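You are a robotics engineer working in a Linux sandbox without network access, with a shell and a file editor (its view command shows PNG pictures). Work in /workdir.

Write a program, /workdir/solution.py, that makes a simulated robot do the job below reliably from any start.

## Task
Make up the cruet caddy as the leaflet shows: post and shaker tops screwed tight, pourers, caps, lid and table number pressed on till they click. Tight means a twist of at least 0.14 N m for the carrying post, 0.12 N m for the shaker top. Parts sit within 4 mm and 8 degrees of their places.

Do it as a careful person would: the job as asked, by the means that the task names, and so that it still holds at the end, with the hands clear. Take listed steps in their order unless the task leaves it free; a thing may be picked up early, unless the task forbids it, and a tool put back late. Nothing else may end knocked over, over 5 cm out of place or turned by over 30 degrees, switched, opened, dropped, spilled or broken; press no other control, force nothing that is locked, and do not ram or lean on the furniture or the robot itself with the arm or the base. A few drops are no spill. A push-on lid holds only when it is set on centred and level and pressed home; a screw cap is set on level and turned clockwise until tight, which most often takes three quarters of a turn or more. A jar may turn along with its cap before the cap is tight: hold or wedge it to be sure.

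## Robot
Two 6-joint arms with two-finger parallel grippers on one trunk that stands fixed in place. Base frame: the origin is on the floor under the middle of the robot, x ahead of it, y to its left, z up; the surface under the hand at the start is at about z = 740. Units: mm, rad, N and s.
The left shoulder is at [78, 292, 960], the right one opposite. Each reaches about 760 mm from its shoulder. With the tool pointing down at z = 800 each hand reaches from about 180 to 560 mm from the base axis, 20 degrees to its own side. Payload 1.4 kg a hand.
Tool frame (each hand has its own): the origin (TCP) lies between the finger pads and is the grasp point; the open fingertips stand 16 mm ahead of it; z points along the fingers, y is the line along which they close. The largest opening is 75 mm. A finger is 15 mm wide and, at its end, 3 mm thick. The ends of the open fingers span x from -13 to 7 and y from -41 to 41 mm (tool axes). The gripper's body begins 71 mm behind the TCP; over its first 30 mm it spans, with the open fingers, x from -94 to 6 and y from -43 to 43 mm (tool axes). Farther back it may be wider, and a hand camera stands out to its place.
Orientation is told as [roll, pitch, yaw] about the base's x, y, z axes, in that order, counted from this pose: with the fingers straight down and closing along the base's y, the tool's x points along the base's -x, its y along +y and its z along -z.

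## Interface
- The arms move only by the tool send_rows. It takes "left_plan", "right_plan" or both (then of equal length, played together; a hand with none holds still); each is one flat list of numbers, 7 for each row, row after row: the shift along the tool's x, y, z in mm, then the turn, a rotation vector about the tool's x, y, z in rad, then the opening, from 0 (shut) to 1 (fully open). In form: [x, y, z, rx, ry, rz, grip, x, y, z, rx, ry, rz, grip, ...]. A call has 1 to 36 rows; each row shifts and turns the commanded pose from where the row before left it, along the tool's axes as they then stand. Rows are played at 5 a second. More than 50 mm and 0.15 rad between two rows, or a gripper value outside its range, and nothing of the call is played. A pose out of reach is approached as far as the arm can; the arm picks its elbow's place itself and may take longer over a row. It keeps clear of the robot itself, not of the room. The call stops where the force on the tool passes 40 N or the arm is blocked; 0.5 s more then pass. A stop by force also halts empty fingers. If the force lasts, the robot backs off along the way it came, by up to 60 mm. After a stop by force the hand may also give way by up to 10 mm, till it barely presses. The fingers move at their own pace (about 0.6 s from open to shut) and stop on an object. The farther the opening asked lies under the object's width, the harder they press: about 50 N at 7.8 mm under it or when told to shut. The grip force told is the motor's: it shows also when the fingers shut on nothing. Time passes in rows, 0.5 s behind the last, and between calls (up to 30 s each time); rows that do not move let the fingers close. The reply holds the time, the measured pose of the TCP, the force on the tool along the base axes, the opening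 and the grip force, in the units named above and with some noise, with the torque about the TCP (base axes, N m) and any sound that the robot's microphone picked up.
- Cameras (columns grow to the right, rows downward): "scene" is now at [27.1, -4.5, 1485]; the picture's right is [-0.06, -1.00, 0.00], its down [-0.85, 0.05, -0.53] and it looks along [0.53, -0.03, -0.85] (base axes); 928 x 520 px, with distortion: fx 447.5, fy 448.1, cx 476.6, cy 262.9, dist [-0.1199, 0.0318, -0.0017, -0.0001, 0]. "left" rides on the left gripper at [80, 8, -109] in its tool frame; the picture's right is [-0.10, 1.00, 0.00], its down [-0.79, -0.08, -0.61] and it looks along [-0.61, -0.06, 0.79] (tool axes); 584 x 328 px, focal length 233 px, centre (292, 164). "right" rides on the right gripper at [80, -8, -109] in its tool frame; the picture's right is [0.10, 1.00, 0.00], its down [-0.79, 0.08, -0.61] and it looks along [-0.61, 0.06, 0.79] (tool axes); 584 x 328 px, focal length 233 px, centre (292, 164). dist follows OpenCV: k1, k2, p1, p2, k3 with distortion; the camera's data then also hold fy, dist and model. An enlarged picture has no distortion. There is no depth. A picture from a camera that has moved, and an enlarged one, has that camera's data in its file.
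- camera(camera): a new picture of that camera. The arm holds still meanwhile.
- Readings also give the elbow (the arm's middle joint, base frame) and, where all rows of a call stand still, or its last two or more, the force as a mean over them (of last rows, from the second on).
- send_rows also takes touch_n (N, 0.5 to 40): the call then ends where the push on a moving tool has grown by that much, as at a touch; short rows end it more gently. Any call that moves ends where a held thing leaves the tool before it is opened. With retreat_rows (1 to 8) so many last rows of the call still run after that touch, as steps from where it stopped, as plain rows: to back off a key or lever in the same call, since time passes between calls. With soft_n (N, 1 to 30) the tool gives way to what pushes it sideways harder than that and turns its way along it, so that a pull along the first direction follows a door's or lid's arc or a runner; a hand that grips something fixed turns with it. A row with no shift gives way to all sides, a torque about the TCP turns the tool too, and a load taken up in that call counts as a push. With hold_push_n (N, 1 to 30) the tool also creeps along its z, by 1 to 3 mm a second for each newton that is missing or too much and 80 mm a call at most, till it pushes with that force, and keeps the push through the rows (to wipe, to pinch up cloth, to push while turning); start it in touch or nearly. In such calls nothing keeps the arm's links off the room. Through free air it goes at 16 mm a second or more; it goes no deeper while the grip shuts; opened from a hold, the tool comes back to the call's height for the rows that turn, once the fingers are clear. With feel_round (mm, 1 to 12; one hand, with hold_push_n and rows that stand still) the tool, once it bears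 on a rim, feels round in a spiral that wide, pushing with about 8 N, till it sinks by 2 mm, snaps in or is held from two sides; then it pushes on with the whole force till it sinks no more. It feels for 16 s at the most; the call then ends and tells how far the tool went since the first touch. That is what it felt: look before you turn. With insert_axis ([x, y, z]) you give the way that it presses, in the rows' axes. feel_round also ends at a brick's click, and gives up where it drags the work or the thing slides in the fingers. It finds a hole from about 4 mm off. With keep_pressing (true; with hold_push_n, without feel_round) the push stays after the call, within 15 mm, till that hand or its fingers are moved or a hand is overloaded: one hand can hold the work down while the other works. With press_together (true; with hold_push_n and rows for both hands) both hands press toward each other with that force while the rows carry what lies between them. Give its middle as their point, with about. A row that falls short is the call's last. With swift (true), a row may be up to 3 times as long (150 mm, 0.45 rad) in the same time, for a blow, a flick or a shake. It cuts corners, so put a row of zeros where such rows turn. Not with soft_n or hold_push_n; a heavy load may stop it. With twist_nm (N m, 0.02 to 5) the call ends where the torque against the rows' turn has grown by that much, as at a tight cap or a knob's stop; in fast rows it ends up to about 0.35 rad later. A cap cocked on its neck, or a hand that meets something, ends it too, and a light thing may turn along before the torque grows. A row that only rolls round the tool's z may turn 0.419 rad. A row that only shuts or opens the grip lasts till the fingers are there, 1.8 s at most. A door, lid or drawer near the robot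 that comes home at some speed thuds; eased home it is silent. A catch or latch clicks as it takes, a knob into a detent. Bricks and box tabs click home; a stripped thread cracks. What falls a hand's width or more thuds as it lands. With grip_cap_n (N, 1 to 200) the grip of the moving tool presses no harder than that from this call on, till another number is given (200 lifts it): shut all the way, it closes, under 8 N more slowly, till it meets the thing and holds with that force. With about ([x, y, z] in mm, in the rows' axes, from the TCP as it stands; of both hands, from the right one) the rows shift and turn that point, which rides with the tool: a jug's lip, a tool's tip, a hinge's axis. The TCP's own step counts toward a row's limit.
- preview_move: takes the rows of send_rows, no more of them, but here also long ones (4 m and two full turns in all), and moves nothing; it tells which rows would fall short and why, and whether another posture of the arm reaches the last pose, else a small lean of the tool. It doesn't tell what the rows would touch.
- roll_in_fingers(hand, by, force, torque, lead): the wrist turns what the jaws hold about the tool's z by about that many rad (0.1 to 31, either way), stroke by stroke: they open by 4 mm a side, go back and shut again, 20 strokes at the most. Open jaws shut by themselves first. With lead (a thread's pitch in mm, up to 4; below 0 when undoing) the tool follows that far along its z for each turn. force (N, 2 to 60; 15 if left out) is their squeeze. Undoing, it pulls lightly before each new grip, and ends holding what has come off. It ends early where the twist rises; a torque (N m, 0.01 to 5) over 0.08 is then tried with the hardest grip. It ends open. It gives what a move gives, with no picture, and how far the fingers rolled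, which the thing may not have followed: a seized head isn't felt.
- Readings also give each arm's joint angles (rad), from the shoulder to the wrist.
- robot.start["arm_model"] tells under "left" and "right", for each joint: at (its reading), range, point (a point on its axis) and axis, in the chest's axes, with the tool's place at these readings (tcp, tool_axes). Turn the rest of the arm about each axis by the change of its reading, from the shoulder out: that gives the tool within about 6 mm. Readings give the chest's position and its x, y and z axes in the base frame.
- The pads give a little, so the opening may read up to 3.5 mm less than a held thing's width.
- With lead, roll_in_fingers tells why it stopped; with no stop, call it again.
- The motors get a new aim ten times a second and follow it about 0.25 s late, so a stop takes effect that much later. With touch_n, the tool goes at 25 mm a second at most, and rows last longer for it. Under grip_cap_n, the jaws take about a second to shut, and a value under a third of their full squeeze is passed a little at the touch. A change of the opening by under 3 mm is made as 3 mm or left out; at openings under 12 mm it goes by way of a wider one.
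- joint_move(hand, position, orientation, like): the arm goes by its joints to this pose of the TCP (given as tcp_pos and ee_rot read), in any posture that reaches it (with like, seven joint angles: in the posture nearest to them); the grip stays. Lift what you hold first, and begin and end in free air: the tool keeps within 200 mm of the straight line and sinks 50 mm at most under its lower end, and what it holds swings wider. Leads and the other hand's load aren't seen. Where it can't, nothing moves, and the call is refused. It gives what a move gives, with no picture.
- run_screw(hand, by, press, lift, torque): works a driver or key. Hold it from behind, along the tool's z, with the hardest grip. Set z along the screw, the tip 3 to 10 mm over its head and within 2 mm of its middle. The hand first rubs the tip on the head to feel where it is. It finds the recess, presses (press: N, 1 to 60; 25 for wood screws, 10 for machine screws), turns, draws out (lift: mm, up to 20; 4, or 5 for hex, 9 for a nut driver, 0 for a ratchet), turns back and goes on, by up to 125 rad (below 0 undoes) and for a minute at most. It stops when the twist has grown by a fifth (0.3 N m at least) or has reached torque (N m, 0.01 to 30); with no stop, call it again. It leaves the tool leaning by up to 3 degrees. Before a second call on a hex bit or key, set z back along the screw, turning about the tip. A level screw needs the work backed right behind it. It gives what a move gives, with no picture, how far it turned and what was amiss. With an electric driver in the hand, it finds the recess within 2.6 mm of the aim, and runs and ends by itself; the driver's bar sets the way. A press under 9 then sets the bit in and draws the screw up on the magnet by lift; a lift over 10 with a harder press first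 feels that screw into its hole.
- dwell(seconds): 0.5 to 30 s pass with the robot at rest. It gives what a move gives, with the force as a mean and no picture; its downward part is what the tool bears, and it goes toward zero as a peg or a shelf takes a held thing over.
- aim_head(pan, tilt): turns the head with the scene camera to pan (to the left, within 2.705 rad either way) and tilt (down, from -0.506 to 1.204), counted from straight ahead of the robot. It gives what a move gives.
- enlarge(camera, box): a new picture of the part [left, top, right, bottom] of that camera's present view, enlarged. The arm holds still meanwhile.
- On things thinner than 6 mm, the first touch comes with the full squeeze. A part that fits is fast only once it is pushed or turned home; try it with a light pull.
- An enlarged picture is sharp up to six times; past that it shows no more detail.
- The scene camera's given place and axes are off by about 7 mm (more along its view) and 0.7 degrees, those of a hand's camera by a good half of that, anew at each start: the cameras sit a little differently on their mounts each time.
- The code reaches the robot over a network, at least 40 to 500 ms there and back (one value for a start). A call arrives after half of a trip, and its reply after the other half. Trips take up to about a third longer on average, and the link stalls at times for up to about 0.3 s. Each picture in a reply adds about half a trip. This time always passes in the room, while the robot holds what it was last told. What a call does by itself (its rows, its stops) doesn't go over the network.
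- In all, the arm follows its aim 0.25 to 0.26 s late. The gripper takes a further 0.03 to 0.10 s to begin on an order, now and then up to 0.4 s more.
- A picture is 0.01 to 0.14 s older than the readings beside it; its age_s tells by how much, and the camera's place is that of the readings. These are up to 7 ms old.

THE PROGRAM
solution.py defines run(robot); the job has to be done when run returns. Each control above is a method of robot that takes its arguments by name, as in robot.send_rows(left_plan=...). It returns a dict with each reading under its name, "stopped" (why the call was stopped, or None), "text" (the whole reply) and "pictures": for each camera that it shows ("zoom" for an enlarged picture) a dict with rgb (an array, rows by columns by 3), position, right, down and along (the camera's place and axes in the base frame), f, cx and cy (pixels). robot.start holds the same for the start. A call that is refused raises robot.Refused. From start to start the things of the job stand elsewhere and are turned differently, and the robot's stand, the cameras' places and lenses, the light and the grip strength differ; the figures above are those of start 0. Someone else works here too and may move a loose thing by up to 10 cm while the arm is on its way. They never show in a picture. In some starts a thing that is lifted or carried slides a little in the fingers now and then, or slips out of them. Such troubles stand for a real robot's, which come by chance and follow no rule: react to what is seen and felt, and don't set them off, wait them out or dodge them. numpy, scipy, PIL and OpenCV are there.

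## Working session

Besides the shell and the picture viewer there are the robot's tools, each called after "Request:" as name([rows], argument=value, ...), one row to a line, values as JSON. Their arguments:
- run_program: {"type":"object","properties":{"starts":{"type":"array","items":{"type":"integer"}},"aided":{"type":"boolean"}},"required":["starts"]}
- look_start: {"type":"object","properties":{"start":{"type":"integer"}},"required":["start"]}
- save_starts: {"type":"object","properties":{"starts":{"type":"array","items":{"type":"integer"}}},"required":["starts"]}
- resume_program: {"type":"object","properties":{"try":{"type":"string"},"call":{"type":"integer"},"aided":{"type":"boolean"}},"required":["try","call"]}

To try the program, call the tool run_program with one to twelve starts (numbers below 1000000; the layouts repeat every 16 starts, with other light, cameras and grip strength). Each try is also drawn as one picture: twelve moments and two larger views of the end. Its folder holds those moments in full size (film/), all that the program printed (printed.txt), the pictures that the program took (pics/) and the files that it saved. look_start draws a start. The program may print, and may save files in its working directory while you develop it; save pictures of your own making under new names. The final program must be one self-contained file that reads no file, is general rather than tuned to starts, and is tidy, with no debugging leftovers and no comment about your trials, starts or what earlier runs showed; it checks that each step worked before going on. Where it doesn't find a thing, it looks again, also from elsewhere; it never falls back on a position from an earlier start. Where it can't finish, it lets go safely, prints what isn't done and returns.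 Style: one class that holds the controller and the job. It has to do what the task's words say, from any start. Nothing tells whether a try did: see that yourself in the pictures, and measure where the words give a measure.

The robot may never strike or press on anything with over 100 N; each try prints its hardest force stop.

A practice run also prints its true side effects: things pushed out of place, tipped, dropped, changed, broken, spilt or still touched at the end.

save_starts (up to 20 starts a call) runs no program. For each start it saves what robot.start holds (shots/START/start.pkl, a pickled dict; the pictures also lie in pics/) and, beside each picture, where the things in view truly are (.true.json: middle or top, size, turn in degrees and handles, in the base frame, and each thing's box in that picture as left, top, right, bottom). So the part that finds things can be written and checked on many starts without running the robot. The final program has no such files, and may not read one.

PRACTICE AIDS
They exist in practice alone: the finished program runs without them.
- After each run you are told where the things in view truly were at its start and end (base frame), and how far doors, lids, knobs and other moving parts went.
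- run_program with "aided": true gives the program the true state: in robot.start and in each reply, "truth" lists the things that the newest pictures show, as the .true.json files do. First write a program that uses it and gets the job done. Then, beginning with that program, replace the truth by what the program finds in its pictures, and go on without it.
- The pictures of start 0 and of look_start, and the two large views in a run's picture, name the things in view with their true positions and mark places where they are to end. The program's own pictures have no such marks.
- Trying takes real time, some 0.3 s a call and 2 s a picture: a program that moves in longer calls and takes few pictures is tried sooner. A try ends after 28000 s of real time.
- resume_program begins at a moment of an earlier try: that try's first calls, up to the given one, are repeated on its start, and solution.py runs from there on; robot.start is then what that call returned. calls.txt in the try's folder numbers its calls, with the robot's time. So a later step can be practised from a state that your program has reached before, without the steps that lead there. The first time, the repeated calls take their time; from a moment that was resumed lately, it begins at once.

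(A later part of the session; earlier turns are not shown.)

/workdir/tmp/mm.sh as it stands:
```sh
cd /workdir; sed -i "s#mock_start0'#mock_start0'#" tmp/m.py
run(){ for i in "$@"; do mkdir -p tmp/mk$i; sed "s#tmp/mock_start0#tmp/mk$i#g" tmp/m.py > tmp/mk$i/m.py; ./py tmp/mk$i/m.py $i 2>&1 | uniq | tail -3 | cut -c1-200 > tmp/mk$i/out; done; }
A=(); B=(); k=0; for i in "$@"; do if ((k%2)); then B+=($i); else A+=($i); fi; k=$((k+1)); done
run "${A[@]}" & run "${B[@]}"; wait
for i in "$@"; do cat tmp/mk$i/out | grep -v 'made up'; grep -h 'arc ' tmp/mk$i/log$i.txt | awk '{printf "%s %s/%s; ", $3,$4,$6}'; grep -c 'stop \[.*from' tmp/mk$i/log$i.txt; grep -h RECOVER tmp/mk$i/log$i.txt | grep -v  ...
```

```bash
cd /workdir && cat src/h_plan.py src/i_look.py
```

```text
    # ---- Planning. A scene maps names to things, as they stand now or will stand later. ---------

    def foresee(self, names):
        """The scene once the named parts are in their places."""
        scene = dict(self.things)
        for name in names:
            if name in scene and self.seats[name].base in scene and not self.is_seated(name):
                scene[name] = changed(scene[name], pose=self.goals(name, scene)[0][0])
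        return scene

    def is_seated(self, name):
        return name in self.things and self.things[name].base == self.seats[name].base

    def seat_pose(self, name, scene):
        return scene[self.seats[name].base].pose @ shift(self.seats[name].place)

    def goals(self, name, scene):
        """The poses in which a part may be set in its place, and their costs."""
        seat = self.seat_pose(name, scene)
        if is_turned(scene[name]):
            return seat @ SPINS, np.zeros(len(SPINS))
        leans = np.repeat([0, 5, -5], 2) * DEG
        return seat @ np.tile(SPINS[::18], (3, 1, 1)) @ shift(10 * Z) @ turn(X, leans) @ shift(-10 * Z), 3.0 * (leans != 0)

    def pose_costs(self, hand, tools, openings, obstacles, lift=25.0):
        """How awkward each tool pose is, with the way up and back from it; infinite if it can't be had."""
        flat, openings = tools.reshape(-1, 4, 4), np.broadcast_to(openings, tools.shape[:-2]).ravel()
        costs, gaps = np.zeros(len(flat)), np.full(len(flat), np.inf)
        for up in {0.0, lift}:
            live = np.flatnonzero(costs < np.inf)
            readings = self.reading_for(hand, shift(up * Z) @ flat[live], 1)
            margin, sway = leeway(SIDES[hand], readings), posture(SIDES[hand], readings).angles[:, 4] - np.pi / 2
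            cramped = 0.4 / np.clip(margin + 0.03, 0.03, 0.4) - 1 + 0.5 * sway ** 2
            costs[live] = np.where(margin < 0.01, np.inf, np.maximum(costs[live], cramped))
        for up, back in {(0.0, 0.0), (lift, 0.0), (lift, 1.6 * lift)}:
            for live in np.array_split(np.flatnonzero((costs < np.inf) & (gaps > 1.5)), len(flat) // 1000 + 1):
                if len(live):
                    gap = clearance(SIDES[hand], shift(up * Z) @ flat[live] @ shift(-back * Z), openings[live], obstacles)
                    gaps[live] = np.minimum(gaps[live], gap)
        costs += np.where(gaps < 1.5, np.inf, 10 * np.maximum(1 - gaps / 14, 0) ** 2)
        for failed in self.shunned:
            costs += 5 * np.exp(-(way_length(flat, failed) / 70) ** 2)
        return costs.reshape(tools.shape[:-2])

    def grasp_costs(self, hand, thing, poses, grasps, play, scene):
        """Costs of grasps of a thing in the given poses, with the fingers open by so much play."""
        obstacles = [other for other in scene.values() if other.name != thing.name]
        return self.pose_costs(hand, poses @ grasps, girth(thing.shape, grasps) + play, obstacles)

    def holds(self, thing, scene):
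        """The ways to get hold of a thing, for each hand that can: grasps, picking poses and costs."""
        if thing.hand:
            return {thing.hand: (inverse(thing.in_hand)[None], [None], np.zeros(1))}
        grasps, costs, picks, extras = grasp_choices(thing)
        holds = {}
        for hand in SIDES:
            totals = self.grasp_costs(hand, thing, thing.pose, picks, 18, scene) + extras + costs[:, None]
            usable = [i for i in np.argsort(totals.min(1)) if totals[i].min() < np.inf]
            if usable:
                holds[hand] = grasps[usable], picks[usable, totals[usable].argmin(1)], totals[usable].min(1)
        return holds

    def last_grasps(self, hand, thing, rest, scene):
        """The best few grasps, with their costs, that take a part from a resting pose to its place."""
        goals, goal_costs = self.goals(thing.name, scene)
        grasps, costs = grasp_choices(changed(thing, pose=rest))[:2]
        costs = costs + (self.grasp_costs(hand, thing, goals, grasps[:, None], 10, scene) + goal_costs).min(1)
        return [(grasps[i], costs[i]) for i in np.argsort(costs)[:8] if costs[i] < np.inf]

    def cheapest(self, thing, holds, goals, goal_costs, scene, most=60):
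        """The cheapest move that sets a thing down in one of the goal poses."""
        best = Record(cost=np.inf)
        goals, goal_costs = goals[goal_costs < np.inf], goal_costs[goal_costs < np.inf]
        for hand, (grasps, picks, costs) in holds.items():
            if len(goals) and costs[0] < best.cost:
                totals = self.grasp_costs(hand, thing, goals, grasps[:most, None], 10, scene)
                totals += costs[:most, None] + goal_costs
                row, goal = np.unravel_index(totals.argmin(), totals.shape)
                if totals[row, goal] < best.cost:
                    best = Record(cost=totals[row, goal], hand=hand, pick=picks[row], goal=goals[goal], to="place")
        return best

    def free_spots(self, thing, scene):
        """Roomy places on the table, between the things at its two ends; the handiest first."""
        low, high = np.clip(self.span, -460, 460)
        spots = np.array([(x, y, TABLE) for x in range(250, 600, 15) for y in np.arange(low, high, 15)], float)
        room = gap_to([other for other in scene.values() if other.name != thing.name], spots[:, None] + 10 * Z, 0.0, 110.0)
        chosen = []
        for i in np.argsort(-room + 0.15 * np.abs(spots[:, 1]) + 0.1 * np.abs(spots[:, 0] - 350)):
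            if room[i] > np.ptp(thing.shape.rim[:, 0]) / 2 + 22 and len(chosen) < 18 and all(
                    np.linalg.norm(spots[i] - other) > 60 for other in chosen):
                chosen.append(spots[i])
        return np.array(chosen).reshape(-1, 3)

    def best_stopover(self, thing, holds, scene):
        """The cheapest move to a spot on the table from which a part can go to its place."""
        best, spots = Record(cost=np.inf), self.free_spots(thing, scene)
        for lying in RESTS.get(thing.kind, (False,)) if len(spots) and holds else ():
            rest = resting(thing.kind, lying)
            if lying and abs(thing.rest[2, 2]) < 0.5:
                rest = rest @ turn(Z, heading(rest[2, :3]) - heading(thing.rest[2, :3]))
            stops = shift(spots - TABLE * Z)[:, None] @ SPINS[::2] @ rest
            onward = np.full(stops.shape[:2], 200.0)
            for hand in SIDES:
                for grasp, cost in self.last_grasps(hand, thing, rest, scene):
                    onward = np.minimum(onward, cost + self.grasp_costs(hand, thing, stops, grasp, 18, scene))
            if is_turned(thing) and not lying:
                onward[:] = onward.min(1, keepdims=True)
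            move = self.cheapest(thing, holds, stops.reshape(-1, 4, 4), onward.ravel() + 4 + 2 * lying, scene, 10)
            best = changed(move, to="table") if move.cost < best.cost else best
        return best

    def best_handover(self, thing, holds, scene):
        """The cheapest move to a spot in the air where the other hand takes a flat part over."""
        spots = np.array(list(product((330, 420), (-120, 0, 120), (830, 900))))
        meetings, options = (shift(spots)[:, None] @ SPINS[::2]).reshape(-1, 4, 4), []
        for hand, (grasps, picks, costs) in holds.items():
            giving = self.grasp_costs(hand, thing, meetings, grasps[:20, None], 18, scene) + costs[:20, None]
            for onward, cost in self.last_grasps(OTHER[hand], thing, np.eye(4), scene):
                apart = gaps_between(hand_balls(grasps[:20], 30), HAND_BALLS[:, 3], hand_balls(onward[None], 30)[0],
                                     HAND_BALLS[:, 3])
                totals = giving + cost + 6 + self.grasp_costs(OTHER[hand], thing, meetings, onward, 18, scene)
                options += [Record(cost=row.min() + 3 * max(2 - gap / 20, 0), hand=hand, pick=pick, grasp=grasp,
                                   goal=meetings[row.argmin()], onward=onward, to="hand")
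                            for row, gap, pick, grasp in zip(totals, apart, picks, grasps) if gap > 22]
        for move in sorted(options, key=lambda option: option.cost):
            centres, radii = arm_balls(SIDES[move.hand], (move.goal @ move.grasp)[None], 30)
            others = arm_balls(-SIDES[move.hand], (move.goal @ move.onward)[None], 30)[0][0]
            load = shape_balls(thing.shape)
            if gaps_between(centres, radii, others, radii)[0] > 22 and gap_to(
                    [other for other in scene.values() if other.name != thing.name],
                    carry(move.goal, load[:, :3])[None], load[:, 3])[0] > 35:
                return move
        return Record(cost=np.inf)

    def best_move(self, name, scene):
        """The next move of a part: to its place, or by way of the table or the other hand if that is much easier."""
        thing = scene[name]
        holds = self.holds(thing, scene)
        moves = [self.cheapest(thing, holds, *self.goals(name, scene), scene)]
        if moves[0].cost > 6:
            moves.append((self.best_handover if thing.kind == "menu" else self.best_stopover)(thing, holds, scene))
        return min(moves, key=lambda move: move.cost)

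    def best_contact(self, thing, grasps, costs, openings):
        """The hand, the index and the spin of the handiest of these tool poses at a standing part."""
        obstacles = [other for other in self.things.values() if other.name != thing.name]
        tools = (thing.pose @ SPINS)[None] @ grasps[:, None]
        totals = np.array([self.pose_costs(hand, tools, openings[:, None], obstacles, 12.0) for hand in SIDES])
        if totals.min() == np.inf:
            raise Setback(f"no hand gets at the {thing.name}")
        hand, index, spin = np.unravel_index((totals + costs[:, None]).argmin(), totals.shape)
        return list(SIDES)[hand], index, SPINS[spin]

    def best_arc(self, thing):
        """The hand and grasp that turn a standing part farthest in one stroke; the stroke's ends and its way in."""
        obstacles = [other for other in self.things.values() if other.name != thing.name]
        grasps, own_costs = standing_grasps(thing.kind)
        tools = (levelled(thing.pose) @ turn(Z, np.arange(72) * 5 * DEG))[None] @ grasps[:, None]
        best, opening = Record(worth=0.0), girth(thing.shape, grasps[0]) + 10
        for hand in SIDES:
            costs, entries = (np.tile(self.pose_costs(hand, tools, opening, obstacles, lift), 2) for lift in (0.0, 25.0))
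            for index, limit in product(range(len(grasps)), (1.5, 3.0, 5.0, 9.0)):
                for first, after in np.flatnonzero(np.diff(np.r_[0, costs[index] < limit, 0])).reshape(-1, 2):
                    steps = np.arange(max(first, after - 41), after)
                    row, entry = costs[index, steps], entries[index, steps] + 0.02 * (after - steps)
                    worth = (len(row) - 3) / (4 + own_costs[index] + row.mean() + 0.5 * row.max() + 0.3 * entry.min())
                    if worth > best.worth:
                        start, end, way_in = steps[[-1, 0, entry.argmin()]] * 5 * DEG
                        best = Record(worth=worth, hand=hand, grasp=grasps[index], opening=opening, start=start, end=end,
                                      way_in=way_in)
        if not best.worth:
            raise Setback(f"no hand has room to turn the {thing.name}")
        return best

    def arrange(self, names):
        """Gives twin parts the handier of their places, and puts first what gains most by coming first."""
        def costs(before):
            return {name: min(self.best_move(name, self.foresee(set(before) - {name})).cost, 100) for name in names}

        def swap():
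            self.seats[names[0]], self.seats[names[1]] = self.seats[names[1]], self.seats[names[0]]

        if len(names) < 2 or not all(name in self.things and self.seats[name].base in self.things for name in names):
            return names
        last = costs(names)
        if KINDS[names[0]] == KINDS[names[1]] and not any(map(self.is_seated, names)):
            swap()
            swapped = costs(names)
            if sum(swapped.values()) < sum(last.values()):
                last = swapped
            else:
                swap()
        first = costs(())
        return sorted(names, key=lambda name: first[name] - last[name])

    # ---- Keeping track ------------------------------------------------------------------------

    def close_up(self, camera, things, margin=8.0):
        """An enlarged view of the things, as far as they are in the camera's field."""
        points = np.concatenate([carry(thing.pose, box_corners(thing.shape.rim.min(0) - margin,
                                                               thing.shape.rim.max(0) + margin)) for thing in things])
        return self.picture(camera, points, 6.0 if camera == "scene" else 4.0)

    def shows(self, view, thing):
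        """Whether enough of a thing's outline is in sight to go by."""
        view.pose = self.view_pose(view)
        count = len(contour(view, thing, self.blockers(view))[0])
        return count >= 20 and count > 0.3 * len(contour(view, thing)[0])

    def unsettle(self, thing, size):
        """A thing may have slid by about so many mm: in the fingers, on what bears it, or over the table."""
        if thing.hand:
            to_origin = lever(shift(PINCH), thing.in_hand)
            noise = spread(size * np.array([0.5, 0.05, 0.7]), size * np.array([0.1, 1.2, 0.1]))
            self.loosen(thing.name, to_origin @ noise @ to_origin.T)
        elif thing.base:
            self.jostle(thing, spread(0.5 * size, size))
        else:
            to_origin = lever(shift(carry(thing.pose, thing.shape.middle)), thing.pose)
            noise = spread([size, size, 0], [0, 0, size * min(60 / thing.shape.radius, 2.5)])
            self.jostle(thing, to_origin @ noise @ to_origin.T)

    def locate(self, view, thing, sizes=(0, 3, 12)):
        """Looks for a thing ever farther from its place; tells whether it is there, or None where it is hidden."""
        if not self.shows(view, thing):
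            return None
        doubt, best = self.doubt.copy(), Record(worth=0.45, size=None)
        for rank, size in enumerate(sizes):
            self.unsettle(thing, size)
            found = self.sight(view, thing)
            self.doubt = doubt.copy()
            worth = found.support - 0.004 * found.surprise - 0.05 * rank if found and found.surprise < 30 else 0
            if worth > best.worth:
                best = changed(found, worth=worth, size=size)
            if best.worth > 0.68:
                break
        if best.size is None:
            return False
        self.unsettle(thing, best.size)
        self.accept(view, best)
        if thing.kind == "cap" and not (thing.hand or is_upright(thing)):
            self.weigh_ends(view, thing)
        return True

    def weigh_ends(self, view, thing):
        """Adds to the lead that a lying cap's record has over the one turned end for end, and keeps the better."""
        middle = shift(carry(thing.pose, thing.shape.middle))
        poses = thing.pose, middle @ turn(Z, np.pi) @ inverse(middle) @ thing.pose
        loose = spread([1.5, 1.5, 0.5], [0.1, 0.1, 5])
        same, other = (fit(view, changed(thing, pose=pose, spread=loose), self.blockers(view), pose, 8) for pose in poses)
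        thing.lead += (same.support - other.support) * np.sqrt(same.seen)
        if thing.lead < 0:
            thing.pose, thing.rest, thing.lead = poses[1], poses[1], -thing.lead
            self.unsettle(thing, 1.0)
            self.observe(view, thing)

    def see_landmarks(self, view, names=("block",)):
        """Corrects the filter by those of the named things that are in sight; a moved block is followed."""
        for name in names:
            if name in self.things and self.shows(view, self.things[name]):
                self.locate(view, self.things[name], (0, 3))

    def viewpoints(self, hand, point, distances, margin):
        """Free tool poses that show a place from these distances, in many attitudes."""
        count, side, draw = 400, SIDES[hand], self.random.uniform
        facing = heading(point - arm_base(side)) + draw(-0.7, 0.7, count)
        tools = (shift(point) @ turn(Z, facing) @ leaning_tool(draw(-0.3, 1.0, count)) @ turn(Z, draw(-1, 1, count))
                 @ shift(np.outer(draw(*distances, count), -Z)) @ turn(Y, draw(0, 0.3, count)))
        tools = tools[leeway(side, tools) > 0.2]
        return tools[self.room(hand, tools) > margin] if len(tools) else tools

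    def hand_view(self, hand, tool):
        """What a hand's camera would take in with the tool at a pose."""
        return changed(self.cameras[hand], pose=tool @ self.arms[hand].mount)

    def go_to_see(self, points, needs, distances):
        """Brings a hand's camera to where it shows what is needed most; tells which of the points it shows."""
        best = Record(worth=0.0, seen=np.zeros(len(points), bool))
        for hand in SIDES:
            for tool in self.viewpoints(hand, np.average(points, 0, needs), distances, 35)[:25]:
                seen = in_sight(self.hand_view(hand, tool), points, self.things.values())
                if needs[seen].sum() > best.worth and not self.arms[hand].held:
                    best = Record(worth=needs[seen].sum(), hand=hand, tool=tool, seen=seen)
        if best.worth:
            self.park(OTHER[best.hand])
            self.travel(best.hand, best.tool)
        return best.seen

    def calibrate(self, hand):
        """Learns where the hand's camera sits, and how the arm strays, from a few looks at the block."""
        arm, middle = self.arms[hand], carry(self.things["block"].pose, BLOCK_TOP * Z)
        fingers = self.fingers(hand)
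        self.observe(self.picture(hand, carry(fingers.pose, box_corners((-25, -55, -25), (10, 55, 25)))), fingers)
        for _ in range(5):
            tools = self.viewpoints(hand, middle, (120, 280), 48)
            if len(tools):
                slopes, slot = stray_slopes(arm.side, tools), self.slots[hand]
                doubts = slopes @ self.doubt[slot, slot] @ np.swapaxes(slopes, 1, 2)
                gains = np.linalg.slogdet(doubts + LOCAL_STRAY)[1] - way_length(self.tool(hand), tools) / 200
                self.travel(hand, tools[gains.argmax()])
                self.see_landmarks(self.picture(hand))
        self.park(hand)
```

```bash
cd /workdir && cat src/j_skills.py src/k_screw.py
```

```text
    # ---- Taking and setting down --------------------------------------------------------------

    def hover_near(self, hand, target, points):
        """A roomy pose with a free straight way to the target, from which the points are seen if possible."""
        self.target = target
        ups, backs = np.array(list(product((0, 15, 30, 50, 75, 105, 140, 180), (0, 25, 50, 80)))).T
        hovers = shift(np.outer(ups, Z)) @ target @ shift(np.outer(backs, -Z))
        gaps, need = self.room(hand, hovers), min(self.room(hand, target[None])[0] - 2, 4)
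        blockers = [thing for thing in self.things.values() if thing.hand is None]
        seen = np.array([in_sight(self.hand_view(hand, hover), points, blockers).mean() for hover in hovers])
        costs = way_length(hovers, target) / 100 - 2 * seen + 4 * np.maximum(1 - gaps / 22, 0)
        for i in np.argsort(costs):
            if gaps[i] > 6 and self.room(hand, straight(hovers[i], target)).min() > need:
                return hovers[i]
        raise Setback(f"no free approach for the {hand} arm")

    def withdraw(self, hand):
        """Backs the hand away from what it has worked on."""
        tool = self.tool(hand)
        try:
            self.glide(hand, self.hover_near(hand, tool, carry(tool, [3 * FINGERTIP * Z])), 10.0)
        except Setback:
            self.edge_away(hand)

    def reach(self, hand, thing, grasp, opening, point=PINCH):
        """Brings the tool to a pose at a thing, by sight; stops short where the thing has moved."""
        arm, planned = self.arms[hand], thing.pose @ grasp
        target = lambda: thing.pose @ grasp
        if not thing.hand:
            self.park(OTHER[hand])
        arm.opening = min(opening, FULLY_OPEN)
        marks = carry(thing.pose, thing.shape.rim + unit(thing.shape.rim - thing.shape.middle) * 3)
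        self.travel(hand, self.hover_near(hand, planned, marks))
        self.see_landmarks(self.picture(hand), ("block", "stand"))
        for short, margin in ((12, 20), (0, 8)):
            if self.locate(self.close_up(hand, [thing], margin), thing) is False and not self.locate(
                    self.close_up("scene", [thing], margin), thing, (0,)):
                raise Setback(f"the {thing.name} is not where it was")
            if way_length(planned, target()) > 45:
                return False
            back = self.tool(hand)[:3, 3] - target()[:3, 3]
            self.glide(hand, shift(unit(back) * min(short, np.linalg.norm(back))) @ target(), 6.0 + short / 1.5)
        self.settle(hand, target(), point, 0.9)
        return True

    def grip(self, hand, thing):
        opening = self.arms[hand].opening
        self.set_opening(hand, 0)
        if not self.has_hold(hand, thing):
            self.set_opening(hand, opening)
            raise Setback(f"the fingers missed the {thing.name}")

    def attach(self, hand, thing):
        """Notes that the pads hold a thing and have centred it; too wide an opening tells that it is still askew."""
        tool = self.tool(hand)
        slopes = in_axes(tool).T @ (self.thing_slopes(thing) - lever(tool, thing.pose) @ self.tool_slopes(hand))
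        held = inverse(tool) @ thing.pose
        pinch = shift(held[:3, 3] + held[:3, 2] * np.dot(PINCH - held[:3, 3], held[:3, 2]) if is_turned(thing)
                      else PINCH - held[:3, 1] * np.dot(PINCH - held[:3, 3], held[:3, 1]))
        across = unit(Y - held[:3, 2] * held[1, 2]) if is_turned(thing) else held[:3, 1] * np.sign(held[1, 1])
        askew = max(self.arms[hand].width - self.width_at(hand, thing) - 0.5, 0) / 10
        centring = np.r_[-pinch[1, 3] * Y, unit(np.cross(across, Y)) * max(angle_between(across, Y) - askew, 0)]
        thing.hand, thing.base, thing.in_hand = hand, None, nudged(pinch, centring) @ inverse(pinch) @ held
        to_origin = lever(pinch, held)
        noise = spread(np.array([0.7, 0.3, 0.7]) + 3 * askew, np.array([0.6, 1.2, 0.6]) + 18 * askew)
        self.redefine(thing.name, to_origin @ np.diag([1, 0, 1, 0, 1, 0]) @ lever(held, pinch) @ slopes,
                      to_origin @ noise @ to_origin.T)
        thing.pose, self.arms[hand].held = self.thing_pose(thing), thing

    def take(self, thing, move):
        """Picks a thing up and looks how it sits in the fingers."""
        hand = move.hand
        if self.reach(hand, thing, move.pick, girth(thing.shape, move.pick) + 18):
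            self.handled.add(thing.name)
            thing.rest = thing.pose
            self.grip(hand, thing)
            self.attach(hand, thing)
            self.glide(hand, shift(26 * Z) @ self.tool(hand), 6.0)
            self.locate(self.close_up(hand, [thing]), thing)

    def hand_over(self, thing, move):
        """Holds the load out and has the other hand take it."""
        giver, taker = move.hand, OTHER[move.hand]
        self.travel(giver, move.goal @ move.grasp)
        self.see_landmarks(self.picture(giver))
        self.locate(self.close_up(giver, [thing]), thing, (1, 4, 12))
        if self.reach(taker, thing, move.onward, girth(thing.shape, move.onward) + 18):
            self.grip(taker, thing)
            self.attach(taker, thing)
            self.arms[giver].held = None
            self.set_opening(giver, self.arms[giver].width + 22)
            self.withdraw(giver)
            self.locate(self.close_up(taker, [thing]), thing, (1, 4, 12))
        self.park(OTHER[thing.hand])

    def let_go(self, hand, pose, noise, base=None):
        """Opens the fingers, notes the load at rest and backs away."""
        arm = self.arms[hand]
        thing, arm.held = arm.held, None
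        self.ease(hand)
        self.set_opening(hand, arm.width + 11)
        self.put(thing.name, pose, noise, base)
        self.withdraw(hand)

    def put_down(self, thing, goal):
        """Sets the load down on the table."""
        hand = thing.hand
        above = lambda gap: shift(gap * Z) @ goal @ inverse(thing.in_hand)
        self.travel(hand, self.hover_near(hand, above(20), goal[None, :3, 3]))
        self.see_landmarks(self.picture(hand))
        self.locate(self.close_up(hand, [thing]), thing, (1, 4, 12))
        self.glide(hand, above(20))
        self.glide(hand, above(6), 6.0)
        self.lower(hand, above(-9), PINCH, 0)
        pose = shift((thing.pose[:3, 3] - goal[:3, 3]) * [1, 1, 0]) @ goal
        self.let_go(hand, pose, spread([2, 2, 0.1], [0.05, 0.05, 3]))

    # ---- Fitting ------------------------------------------------------------------------------

    def look_at_fit(self, thing, base, sizes):
        """Corrects the poses of a load and of what it is to sit on, by the hand's camera and the head's."""
        self.see_landmarks(self.picture(thing.hand))
        seen = []
        for camera in (thing.hand, "scene"):
            view = self.close_up(camera, [thing] if base.name == "block" else [thing, base])
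            seen.append(self.locate(view, base, (0, 3)))
            self.locate(view, thing, sizes if camera in SIDES else (0,))
        if False in seen and True not in seen:
            raise Setback(f"the {base.name} is not where it was")

    def insert(self, thing, goal):
        """Brings the load over its place and lowers it, trying round about till it goes in."""
        hand, seat = thing.hand, self.seats[thing.name]
        base = self.things[seat.base]
        place, foot = inverse(base.pose) @ goal, lambda: thing.in_hand[:3, 3]
        above = lambda gap: shift(gap * Z) @ base.pose @ place @ inverse(thing.in_hand)
        marks = carry(goal, sunflower(8, 25, 35) + (seat.entry + 3) * Z)
        self.travel(hand, self.hover_near(hand, above(seat.entry + 14), marks))
        self.look_at_fit(thing, base, (1, 4, 12))
        self.glide(hand, above(seat.entry + 14))
        self.glide(hand, above(seat.entry + 5), 6.0)
        for along, across in PECKS:
            self.settle(hand, above(seat.entry + 5), foot(), 1.5)
            self.look_at_fit(thing, base, (0.5, 3))
            ray = unit((thing.pose[:3, 3] - self.whole_view(hand).pose[:3, 3]) * [1, 1, 0])
            aside = shift(along * ray + across * np.cross(Z, ray))
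            self.settle(hand, aside @ above(seat.entry + 3.5), foot())
            for steered in (5, 0, 0):
                left = self.lower(hand, aside @ above(-2), foot(), steered) - 2
                if self.clicked or left < min(seat.entry - 4, 8):
                    return
                self.press(hand, foot(), 6)
                if left + step_between(thing.pose, base.pose @ place)[2] < 1.5:
                    break
            if self.clicked:
                return
            self.ease(hand)
            self.glide(hand, shift((seat.entry + 5 - left) * Z) @ self.tool(hand), 4.0)
            self.jostle(self.things["block"], BLOCK_SLIDE)
        raise Setback(f"the {thing.name} does not go in")

    def set_in_place(self, thing, goal):
        """Puts the load in its place, and presses it home if the grip can."""
        hand, seat = thing.hand, self.seats[thing.name]
        place = inverse(self.things[seat.base].pose) @ goal
        seat.turned, seat.tight, self.clicked = 0.0, False, False
        self.insert(thing, goal)
        if thing.kind in PRESSES and not self.clicked:
            self.press(hand, thing.in_hand[:3, 3], PRESSES[thing.kind][0])
        self.jostle(self.things["block"], BLOCK_SLIDE)
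        self.let_go(hand, self.things[seat.base].pose @ place, spread([0.8, 0.8, 1.0], 1.5), seat.base)

    def offset(self, thing):
        """A part's pose as told from its seat."""
        return inverse(self.seat_pose(thing.name, self.things)) @ thing.pose

    def sits(self, thing):
        off, lowest = self.offset(thing), -THREADS.get(thing.kind, (0, 0))[1] - 4
        return np.hypot(*off[:2, 3]) < 5 and lowest < off[2, 3] < 5 and angle_between(off[:3, 2], Z) < 9 * DEG

    def inspect(self, thing):
        """Checks by sight, from up to three sides, that a part sits in its place; if not, it is a loose part again."""
        seen = []
        for side in range(3):
            if side:
                points = carry(thing.pose, thing.shape.rim + 5 * unit(thing.shape.rim - thing.shape.middle))
                self.go_to_see(points, np.ones(len(points)), (60, 200))
            self.see_landmarks(self.picture(self.hand))
            seen += [self.locate(self.close_up(camera, [thing], 15), thing, (0, 4, 12)) for camera in (self.hand, "scene")]
            if True in seen[-2:] and self.sits(thing):
                return
        if False in seen and True not in seen:
            self.forget(thing)
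        elif not self.sits(thing):
            thing.base = None
        if not self.is_seated(thing.name):
            raise Setback(f"the {thing.name} does not sit in its place")

    def press_home(self, thing, gripped):
        """Presses a part that sits loose till it clicks: with the fingertips, or gripped anew."""
        if gripped:
            grasps, costs = standing_grasps(thing.kind)
            points, openings = np.tile(PINCH, (len(grasps), 1)), girth(thing.shape, grasps) + 12
        else:
            grasps, points, costs = pressing_poses(thing.kind)
            openings = np.full(len(grasps), PRESSES[thing.kind][2])
        hand, index, spin = self.best_contact(thing, grasps, costs, openings)
        grasp, point, opening = spin @ grasps[index], points[index], openings[index]
        if not self.reach(hand, thing, shift((0 if gripped else 4) * Z) @ grasp, opening, point):
            raise Setback(f"the {thing.name} has moved")
        if gripped:
            self.grip(hand, thing)
        else:
            self.lower(hand, shift(-8 * Z) @ thing.pose @ grasp, point, 3)
        self.press(hand, point, 32)
        self.ease(hand)
        self.set_opening(hand, opening)
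        self.jostle(self.things["block"], BLOCK_SLIDE)
        self.withdraw(hand)

    # ---- Screwing -----------------------------------------------------------------------------

    def circle(self, thing, arc, start, end):
        return levelled(thing.pose) @ turn(Z, np.linspace(start, end, int(abs(end - start) / 0.06) + 2)) @ arc.grasp

    def arc_angle(self, thing, arc):
        """Where on its arc the hand is."""
        spin = inverse(levelled(thing.pose)) @ self.tool(arc.hand) @ inverse(arc.grasp)
        middle = (arc.start + arc.end) / 2
        return middle + wrapped(heading(spin[:3, 0]) - middle)

    def twist(self, thing, arc, force, torque, pace):
        """Turns the gripped part clockwise to the end of the arc; tells whether the torque stopped it first."""
        hand, seat, (pitch, length) = arc.hand, self.seats[thing.name], THREADS[thing.kind]
        start = self.arc_angle(thing, arc)
        self.bear(hand, self.arms[hand].reading, PINCH, force)
        way = self.circle(thing, arc, start, arc.end)
        way = shift((self.tool(hand)[2, 3] - way[0, 2, 3]) * Z) @ way
        stopped = self.follow(hand, way, pace, force, twist_nm=torque)["stopped"]
        before, seat.turned = seat.turned, seat.turned + start - self.arc_angle(thing, arc)
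        sunk = np.minimum(np.array([before, seat.turned]) * pitch / (2 * np.pi), length)
        thing.pose = shift((sunk[0] - sunk[1]) * Z) @ thing.pose
        return "torque" in str(stopped)

    def stroke(self, thing, arc, late, again):
        """One stroke, so many rad after the thread should have ended; tells whether the torque stopped it.

        Near the end a shaker is wedged in its hole, so that it does not turn along.
        """
        hand, force, torque = arc.hand, -12.0 * Z, 0.3 if again else 0.2
        if thing.kind == "top":
            torque = 0.2 if late < 5 else 0.16
            if late + arc.start - arc.end > -0.6:
                force = -16 * Z + 5 * unit((self.things["block"].pose[:3, 3] - thing.pose[:3, 3]) * [1, 1, 0])
        self.follow(hand, self.circle(thing, arc, self.arc_angle(thing, arc), arc.start), 24.0)
        self.see_landmarks(self.picture(hand))
        self.locate(self.close_up(hand, [thing], 15), thing, (0, 3))
        self.settle(hand, self.circle(thing, arc, arc.start, arc.end)[0], PINCH, 0.9)
        self.grip(hand, thing)
        stopped = self.twist(thing, arc, force, torque, 8.0 if again else 14.0)
        self.ease(hand)
        self.set_opening(hand, arc.opening)
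        self.jostle(self.things["block"], BLOCK_SLIDE)
        self.jostle(thing, spread(0.4, 0.3))
        return stopped

    def screw(self, thing):
        """Turns a part that sits on its thread clockwise till the torque has stopped two strokes running."""
        seat, (pitch, length), arc = self.seats[thing.name], THREADS[thing.kind], self.best_arc(thing)
        whole, stops = 2 * np.pi * length / pitch, 0
        if not self.reach(arc.hand, thing, turn(Z, arc.way_in) @ arc.grasp, arc.opening):
            raise Setback(f"the {thing.name} has moved")
        for _ in range(int((max(whole - seat.turned, 0) + 7) / (arc.start - arc.end)) + 4):
            stops = stops + 1 if self.stroke(thing, arc, seat.turned - whole, stops > 0) else 0
            seat.tight = stops >= 2 and seat.turned > whole - 0.35
            if seat.tight:
                break
        self.follow(arc.hand, self.circle(thing, arc, self.arc_angle(thing, arc), arc.way_in), 24.0)
        self.withdraw(arc.hand)
        self.jostle(thing, spread([0, 0, 1.5], 0))
        if not seat.tight:
            self.inspect(thing)
            if self.offset(thing)[2, 3] > -0.4 * length:
                thing.base = None
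                raise Setback(f"the {thing.name} has not taken the thread")
            seat.tight = stops >= 2 and self.offset(thing)[2, 3] < 1.2 - length
```

```bash
cd /workdir && cat src/l_survey.py src/m_job.py src/z_run.py; cat lab.py dev_solution.py; (nohup bash tmp/mm.sh 1 7 10 15 > tmp/mm.out 2>&1 &)
```

```text
    # ---- Searching ----------------------------------------------------------------------------

    def missing(self, names=KINDS):
        return [name for name in names if name not in self.things]

    def forget(self, thing):
        for part in self.stack_on(thing):
            del self.things[part.name]

    def has_room(self, thing):
        """Whether a thing could be there, or would stand in another."""
        balls = shape_balls(thing.shape)
        others = [other for other in self.things.values() if other.name != thing.name and other.hand is None]
        return gap_to(others, carry(thing.pose, balls[:, :3])[None], balls[:, 3])[0] > -8

    def detect(self, view, name, spots, cell):
        """Looks for a thing on the table round the spots, and notes it if it is found."""
        kind, blockers, best = KINDS[name], self.blockers(view), Record(worth=0.5 if name.startswith("pourer") else 0.58)
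        size = 3 + SHAPES[kind].radius / 20
        noise = spread([size, size, 0.1], [0.05, 0.05, 6])
        upset = name in self.handled and len(SHAPES[kind].cones) > 0
        for lying in (False, True) if upset else RESTS.get(kind) or (False,):
            model = Record(name=name, kind=kind, shape=SHAPES[kind], pose=resting(kind, lying))
            for pose in candidates(view, model, spots, cell, blockers):
                found = self.sight(view, self.put(name, pose, noise))
                del self.things[name]
                if found and found.seen >= 20 and self.has_room(found):
                    found.worth, found.start = likeness(view, found, blockers), pose
                    best = found if found.worth > best.worth else best
        if hasattr(best, "start"):
            self.put(name, best.start, noise)
            self.accept(view, best)

    def scan(self, view, spots, cell):
        """Looks in a view for all that is missing; the post is in its stand at first, the menu in its holder."""
        seen = tones_at(view, (spots[:, None] + sunflower(12, 0, cell / 2)).reshape(-1, 3), self.blockers(view))
        if len(seen) < 12:
            return
        view.table = np.median(seen, axis=0)
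        for name in self.missing():
            partner, place = PARTNERS.get(name, (None, None))
            if partner in self.things and not self.handled & {name, partner}:
                thing = self.put(name, self.things[partner].pose @ shift(place), spread([0.8, 0.8, 0.3], 0.7), partner)
                if name == "holder":
                    thing.base, self.things[partner].base = None, name
                self.locate(view, thing, (0,))
            elif not partner or self.handled & {name, partner}:
                self.detect(view, name, spots, cell)

    def scan_table(self):
        view = self.overview(3, 340)
        self.scan(view, table_grid(100), 100)
        return view

    def search(self, view, wanted):
        """Looks for the wanted things with the hands' cameras, first where the head's view shows least."""
        things, points = list(self.things.values()), table_grid(25)
        reach = np.min([np.linalg.norm((points - arm_base(side))[:, :2], axis=1) for side in SIDES.values()], 0)
        points = points[(reach < 740) & (gap_to(things, points[:, None] + 8 * Z, 0.0) > 3)
                        & (np.abs(points[:, 1] - np.mean(self.span)) < np.ptp(self.span) / 2 + 120)
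                        & in_sight(view, points, [thing for thing in things if thing.name == "leaflet"])]
        needs = np.where(in_sight(view, points + 8 * Z, self.blockers(view)), 0.1, 1.0)
        neighbours = np.linalg.norm(points[:, None] - points, axis=-1) < 110
        for _ in range(24):
            if not self.missing(wanted):
                break
            near = np.flatnonzero(neighbours[(neighbours @ needs).argmax()])
            seen = near[self.go_to_see(points[near] + 8 * Z, needs[near], (110, 330))]
            needs[near] *= 0.6
            if len(seen):
                self.see_landmarks(self.picture(self.hand), ("block", "stand", "menu", "napkins", "oil", "vinegar"))
                self.scan(self.picture(self.hand, np.concatenate([points[seen] - 20 * X, points[seen] + 60 * Z]), 3.0),
                          np.unique(np.round(points[seen] / 50), axis=0) * [50, 50, 0] + TABLE * Z, 55)
                needs[seen] *= 0.1

    def survey(self):
        """Clears the head's view, finds the things and gets to know the arms."""
        for hand, side in SIDES.items():
            self.follow(hand, swing(side, self.tool(hand), parked_tool(side)), 40.0)
        self.call("aim_head", pan=0.0, tilt=0.92)
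        self.cameras["scene"] = self.picture("scene")
        view = self.scan_table()
        if self.missing():
            view = self.scan_table()
        across = [thing.pose[1, 3] for thing in self.things.values()] or [0.0]
        self.span = min(across), max(across)
        self.floor = TABLE + min(max([0] + [SHAPES[KINDS[name]].height for name in self.missing()]), 150)
        self.search(view, ["block"])
        if "block" in self.things:
            for hand in SIDES:
                self.calibrate(hand)
            self.search(view, KINDS)
        self.floor = TABLE

    def take_stock(self, wanted):
        """With the hands parked, checks where the loose things are, and looks for any that are gone."""
        for hand in SIDES:
            self.park(hand)
        view, gone = self.overview(2, 90), []
        for thing in list(self.things.values()):
            if thing.name not in self.things or thing.hand or thing.name in SEATS and self.is_seated(thing.name):
                continue
            found = self.sight(view, thing)
            if found and found.support > 0.6 and found.surprise < 12 and thing.name not in wanted:
                continue
            sizes = (1, 4, 12, 40) if thing.name == "block" else (1, 4, 12)
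            if self.locate(self.close_up("scene", [thing], 40), thing, sizes) is False and thing.name != "block":
                gone += self.stack_on(thing)
                self.forget(thing)
        if gone or self.missing(wanted):
            self.search(self.scan_table(), wanted)
        for thing in gone:
            if thing.name not in self.things:
                self.put(thing.name, thing.pose, spread([5, 5, 0.1], [0.05, 0.05, 5]), thing.base)

    # ---- The job ------------------------------------------------------------------------------

    def bring(self, name):
        """Takes a part to its place, by way of the table or the other hand where one grasp won't do."""
        for count in range(12):
            if count == 0 or not self.things[name].hand:
                self.take_stock([name])
            if name not in self.things:
                raise Setback(f"the {name} is not to be found")
            thing, move = self.things[name], self.best_move(name, self.things)
            if move.cost > 200:
                raise Setback(f"no hand can bring the {name} to its place")
            if not thing.hand:
                self.take(thing, move)
            elif move.to == "hand":
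                self.hand_over(thing, move)
            elif move.to == "table":
                self.put_down(thing, move.goal)
            else:
                return self.set_in_place(thing, move.goal)
        raise Setback(f"the {name} did not get to its place")

    def unload(self, thing):
        """Sets the load down on a free spot, or else where it came from."""
        move = self.best_stopover(thing, self.holds(thing, self.things), self.things)
        self.put_down(thing, move.goal if move.cost < np.inf else thing.rest)

    def recover(self, keep_load=False):
        """Takes the push off, lets go of what needn't be held and parks both hands."""
        for hand, arm in [*self.arms.items()] * 3:
            try:
                if way_length(self.tool(hand), parked_tool(arm.side)) > 60 or arm.held:
                    self.ease(hand)
                    if arm.held and not keep_load:
                        self.unload(arm.held)
                    if not arm.held and arm.opening < arm.width:
                        self.set_opening(hand, arm.width + 11)
                    self.park(hand)
            except (Setback, self.robot.Refused) as setback:
                print(setback)

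    def is_fast(self, name):
        kind = KINDS[name]
        return self.seats[name].tight if kind in THREADS else self.clicked or kind not in PRESSES

    def mount(self, name):
        """Does all for one part, trying again in another way after a setback."""
        self.clicked, self.shunned, presses = False, [], 0
        for _ in range(10):
            try:
                self.target = None
                if not self.is_seated(name):
                    self.bring(name)
                elif not self.is_fast(name) and KINDS[name] in THREADS:
                    self.screw(self.things[name])
                elif not self.is_fast(name):
                    presses += 1
                    self.press_home(self.things[name], gripped=presses % 3 == 0)
                self.inspect(self.things[name])
                if self.is_fast(name):
                    self.seats[name].done = True
                    return
            except (Setback, self.robot.Refused) as setback:
                print(f"{name}: {setback}")
                if self.target is not None:
                    self.shunned.append(self.target)
                self.recover(keep_load=len(self.shunned) % 2 == 1 or RESTS.get(KINDS[name]) == ())
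        self.recover()

    def work_through(self):
        """Takes the leaflet's steps in their order, as far as each part gets to its place."""
        for step in STEPS:
            for name in self.arrange([name for name in step if not self.seats[name].done]):
                self.mount(name)
                if not self.is_seated(name):
                    return

    def review(self):
        """Looks whether all that was done still holds."""
        for name, seat in self.seats.items():
            thing = self.things.get(name)
            try:
                if seat.done and thing and self.locate(self.close_up("scene", [thing], 15), thing, (0,)) is False:
                    self.inspect(thing)
            except (Setback, self.robot.Refused) as setback:
                print(setback)
            seat.done = seat.done and self.is_seated(name)
            self.recover()

    def make_up(self):
        for _ in range(3):
            try:
                self.survey()
                break
            except (Setback, self.robot.Refused) as setback:
                print(setback)
        undone = list(self.seats)
        for _ in range(2):
            if undone and "block" in self.things:
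                self.work_through()
                self.recover()
                self.review()
                undone = [name for name, seat in self.seats.items() if not seat.done]
        print("Not done: " + ", ".join(undone) if undone else "The caddy is made up.")
def run(robot):
    CruetCaddy(robot).make_up()
from lay import *
import os,functools,traceback,builtins
def quiet(x): return np.array2string(np.asarray(x,float),precision=1,suppress_small=True,separator=' ',max_line_width=200).replace('  ',' ').replace('[ ','[')
def tilt(T): return round(np.degrees(np.arccos(np.clip(-T[2,2],-1,1))))
class Lab(CruetCaddy):
    """logs to log.txt (lines starting with '.' are fits), states to st/N.pkl, checkpoints to ck/NAME.pkl"""
    def __init__(s,robot):
        super().__init__(robot); s.ncall=0; s.begin(robot)
    def begin(s,robot):
        s.robot=robot; s.last=robot.start; s.t0=time.time(); os.makedirs('st',exist_ok=True); os.makedirs('ck',exist_ok=True); open('log.txt','w')
    def log(s,*a):
        with open('log.txt','a') as f: print(*a,file=f)
    def call(s,control,**k):
        r=super().call(control,**k); s.last={**s.last,**r}; s.ncall+=1
        if r.get('stopped') and 'amount asked' not in r['stopped']: s.log(f'  #{s.ncall} STOP',r['stopped'][:150])
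        if r.get('heard'): s.log(f'  #{s.ncall} heard',r['heard'])
        return r
    def state(s): return {k:v for k,v in s.__dict__.items() if k not in('robot','last','t0')}
    def picture(s,camera,points=None,most=6.0):
        v=super().picture(camera,points,most)
        if not os.environ.get('MOCK'):
            d=s.state(); d.update(view=changed(v,rgb=cv2.imencode('.jpg',v.rgb.astype(np.uint8),[1,97,cv2.IMWRITE_JPEG_SAMPLING_FACTOR,0x111111])[1],levels={}),truth=s.last.get('truth'),doubt=s.doubt.astype(np.float32),
                cameras={c:changed(x,rgb=None,levels={}) for c,x in s.cameras.items()}); pickle.dump(d,open(f'st/{s.ncall}.pkl','wb'))
        return v
    def overview(s,*a):
        v=super().overview(*a); d=s.state(); d.update(view=changed(v,rgb=cv2.imencode('.jpg',v.rgb.astype(np.uint8),[1,97,cv2.IMWRITE_JPEG_SAMPLING_FACTOR,0x111111])[1],levels={}),truth=s.last.get('truth'),cameras={c:changed(x,rgb=None,levels={}) for c,x in s.cameras.items()})
        pickle.dump(d,open(f'st/{s.ncall}.pkl','wb')); return v
    def accept(s,view,f):
        d=step_between(s.thing_pose(f),f.pose); s.log(f'. #{s.ncall} {view.camera[0]} {f.name}: n{f.seen} sup {f.support:.2f} sur {f.surprise:.0f} size {getattr(f,"size","-")} d{quiet(d*[1,1,1,57,57,57])}'); super().accept(view,f)
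    def locate(s,view,thing,sizes=(0,3,12)):
        p=thing.pose; r=super().locate(view,thing,sizes); d=way_length(p,thing.pose)
        if r is False: f=s.sight(view,thing); s.log(f'  #{s.ncall} {view.camera[0]} NOT SEEN {thing.name}',f and f'n{f.seen} sup {f.support:.2f} sur {f.surprise:.0f}')
        elif r is None: s.log(f'. #{s.ncall} {view.camera[0]} hidden {thing.name}')
        elif d>20: s.log(f'  #{s.ncall} {view.camera[0]} MOVED {thing.name}',quiet(step_between(p,thing.pose)*[1,1,1,57,57,57]))
        return r
    def weigh_ends(s,view,t): a=t.lead; p=t.pose; super().weigh_ends(view,t); s.log(f'. #{s.ncall} {view.camera[0]} lead {t.name} {a:.2f}->{t.lead:.2f}','FLIP'*bool(p[:3,2]@t.pose[:3,2]<0))
    def tru(s,name):
        if name not in s.things: return ''
        t=s.things[name]; m=carry(t.pose,t.shape.height/2*Z)
        C=[x for x in s.last.get('truth') or [] if KIND.get(x['name'])==t.kind]
        if not C: return ''
        x=min(C,key=lambda x:np.linalg.norm(m-x['centre'])); return f"true-est{quiet(x['centre']-m)} tilt {x['tilt']}"
    def rel(s,t): o=inverse(s.seat_pose(t.name,s.things))@t.pose; return f'off{quiet(o[:3,3])} {np.degrees(np.arccos(min(o[2,2],1))):.0f}deg'
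    def scan(s,view,spots,cell):
        a=s.missing(); super().scan(view,spots,cell); s.log(f'  #{s.ncall} scan {view.camera}: found',[n for n in a if n in s.things] if len(a)<12 else 'most','missing',s.missing())
    def best_move(s,name,scene):
        m=super().best_move(name,scene)
        if scene is s.things: s.log(f'  #{s.ncall} move {name} cost {m.cost:.1f}',m.cost<np.inf and f"{m.hand} {m.to} {quiet(m.goal[:2,3])*(m.to!='place')}",'' if m.cost==np.inf or m.pick is None else f'from{quiet(scene[name].pose[:2,3])} tilt {tilt(scene[name].pose@m.pick)} z{carry(m.pick,PINCH)[2]:.0f}')
        return m
    def grip(s,h,t):
        try: super().grip(h,t)
        finally: t.name in SEATS and s.is_seated(t.name) and s.has_hold(h,t) or s.log(f'  #{s.ncall} grip w{s.arms[h].width}')
    def lower(s,h,target,point,steered):
        r=super().lower(h,target,point,steered); t=s.arms[h].held; s.log(f'  #{s.ncall} lowered left {r:.1f} F{s.last[h+"_force"]}',s.rel(t) if t and steered else '',f'tilt {tilt(s.tool(h))}'); return r
    def bear(s,h,rest,point,force):
        r=super().bear(h,rest,point,force); s.peak=max(getattr(s,'peak',0),r[h+'_force'][2]); return r
    def press(s,h,point,most):
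        s.peak=0; a=s.tool(h); super().press(h,point,most); s.log(f'  #{s.ncall} pressed {most}: peak {s.peak} went{quiet(carry(s.tool(h),point)-carry(a,point))}')
    def twist(s,t,arc,force,torque,pace):
        r=super().twist(t,arc,force,torque,pace); s.log(f'  #{s.ncall} twist {torque} f{np.linalg.norm(force):.0f} to {np.degrees(s.seats[t.name].turned):.0f}','TIGHT'*r,f'M{s.last[arc.hand+"_torque"][2]} F{s.last[arc.hand+"_force"]}'); return r
    def best_arc(s,t):
        a=super().best_arc(t); s.log(f'  #{s.ncall} arc {a.hand} {np.degrees(a.start-a.end):.0f}deg tilt {tilt(a.grasp)}'); return a
    def inspect(s,t):
        try: super().inspect(t)
        finally: s.log(f'  #{s.ncall} inspected',t.name,s.rel(t),s.tru(t.name))
    def recover(s,keep_load=False): e=sys.exc_info()[1]; e and s.log(f'  #{s.ncall} RECOVER',e); super().recover(keep_load)
    def work_through(s):
        if getattr(s,'passed',0): return
        s.passed=1
        for step in STEPS:
            for name in s.arrange([n for n in step if not s.seats[n].done]):
                if s.seats[name].base=='block' or s.is_seated(s.seats[name].base): s.mount(name)
        s.log(f'== review #{s.ncall}')
    def mount(s,name):
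        if not os.environ.get('MOCK'): s.call('dwell',seconds=.5); pickle.dump(s.state(),open(f'ck/{name}.pkl','wb'))
        s.log(f'== {name} #{s.ncall} clock {s.last["clock"]:.0f} real {time.time()-s.t0:.0f}'); super().mount(name); s.seats[name].done or s.log('  FAILED',name)
    @classmethod
    def resume(cls,robot,run,name):
        s=object.__new__(cls); s.__dict__.update(pickle.load(open(rundir(run)+f'/ck/{name}.pkl','rb'))); s.begin(robot); s.survey=lambda:None; s.passed=0; s.state=lambda:{k:v for k,v in Lab.state(s).items() if k not in('survey','state')}; return s
def rundir(run):
    a,*b=run.split('_'); return glob.glob(f'/workdir/runs/{a}_start{b[0] if b else "*"}')[0]
def load(run,n):
    d=pickle.load(open(rundir(run)+f'/st/{n}.pkl','rb')); s=object.__new__(CruetCaddy); s.__dict__.update(d); s.doubt=s.doubt.astype(float); v=s.view; v.rgb=cv2.imdecode(v.rgb,1).astype(np.float32); return s,v
def over(i):
    d=pickle.load(open(glob.glob(f'/workdir/runs/*_start{i}/over.pkl')[-1],'rb')); v=d['view']; v.rgb=v.rgb.astype(np.float32); v.levels={}
    s=object.__new__(CruetCaddy); from mock import Mock; s.__init__(Mock(i%16)); s.arms=d['arms']; s.cameras['scene']=d['cam']
    T=truth(i%16); T.update({n:t for n,t in from_truth(d['truth'] or []).items() if ' ' not in n or n not in T}); return s,v,T
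import sys; sys.path.insert(0,'/workdir')
from lab import *
def run(robot):
    s=Lab(robot)
    try: s.make_up()
    finally: s.log(f'END #{s.ncall} clock {s.last["clock"]} real {time.time()-s.t0:.0f}')
```

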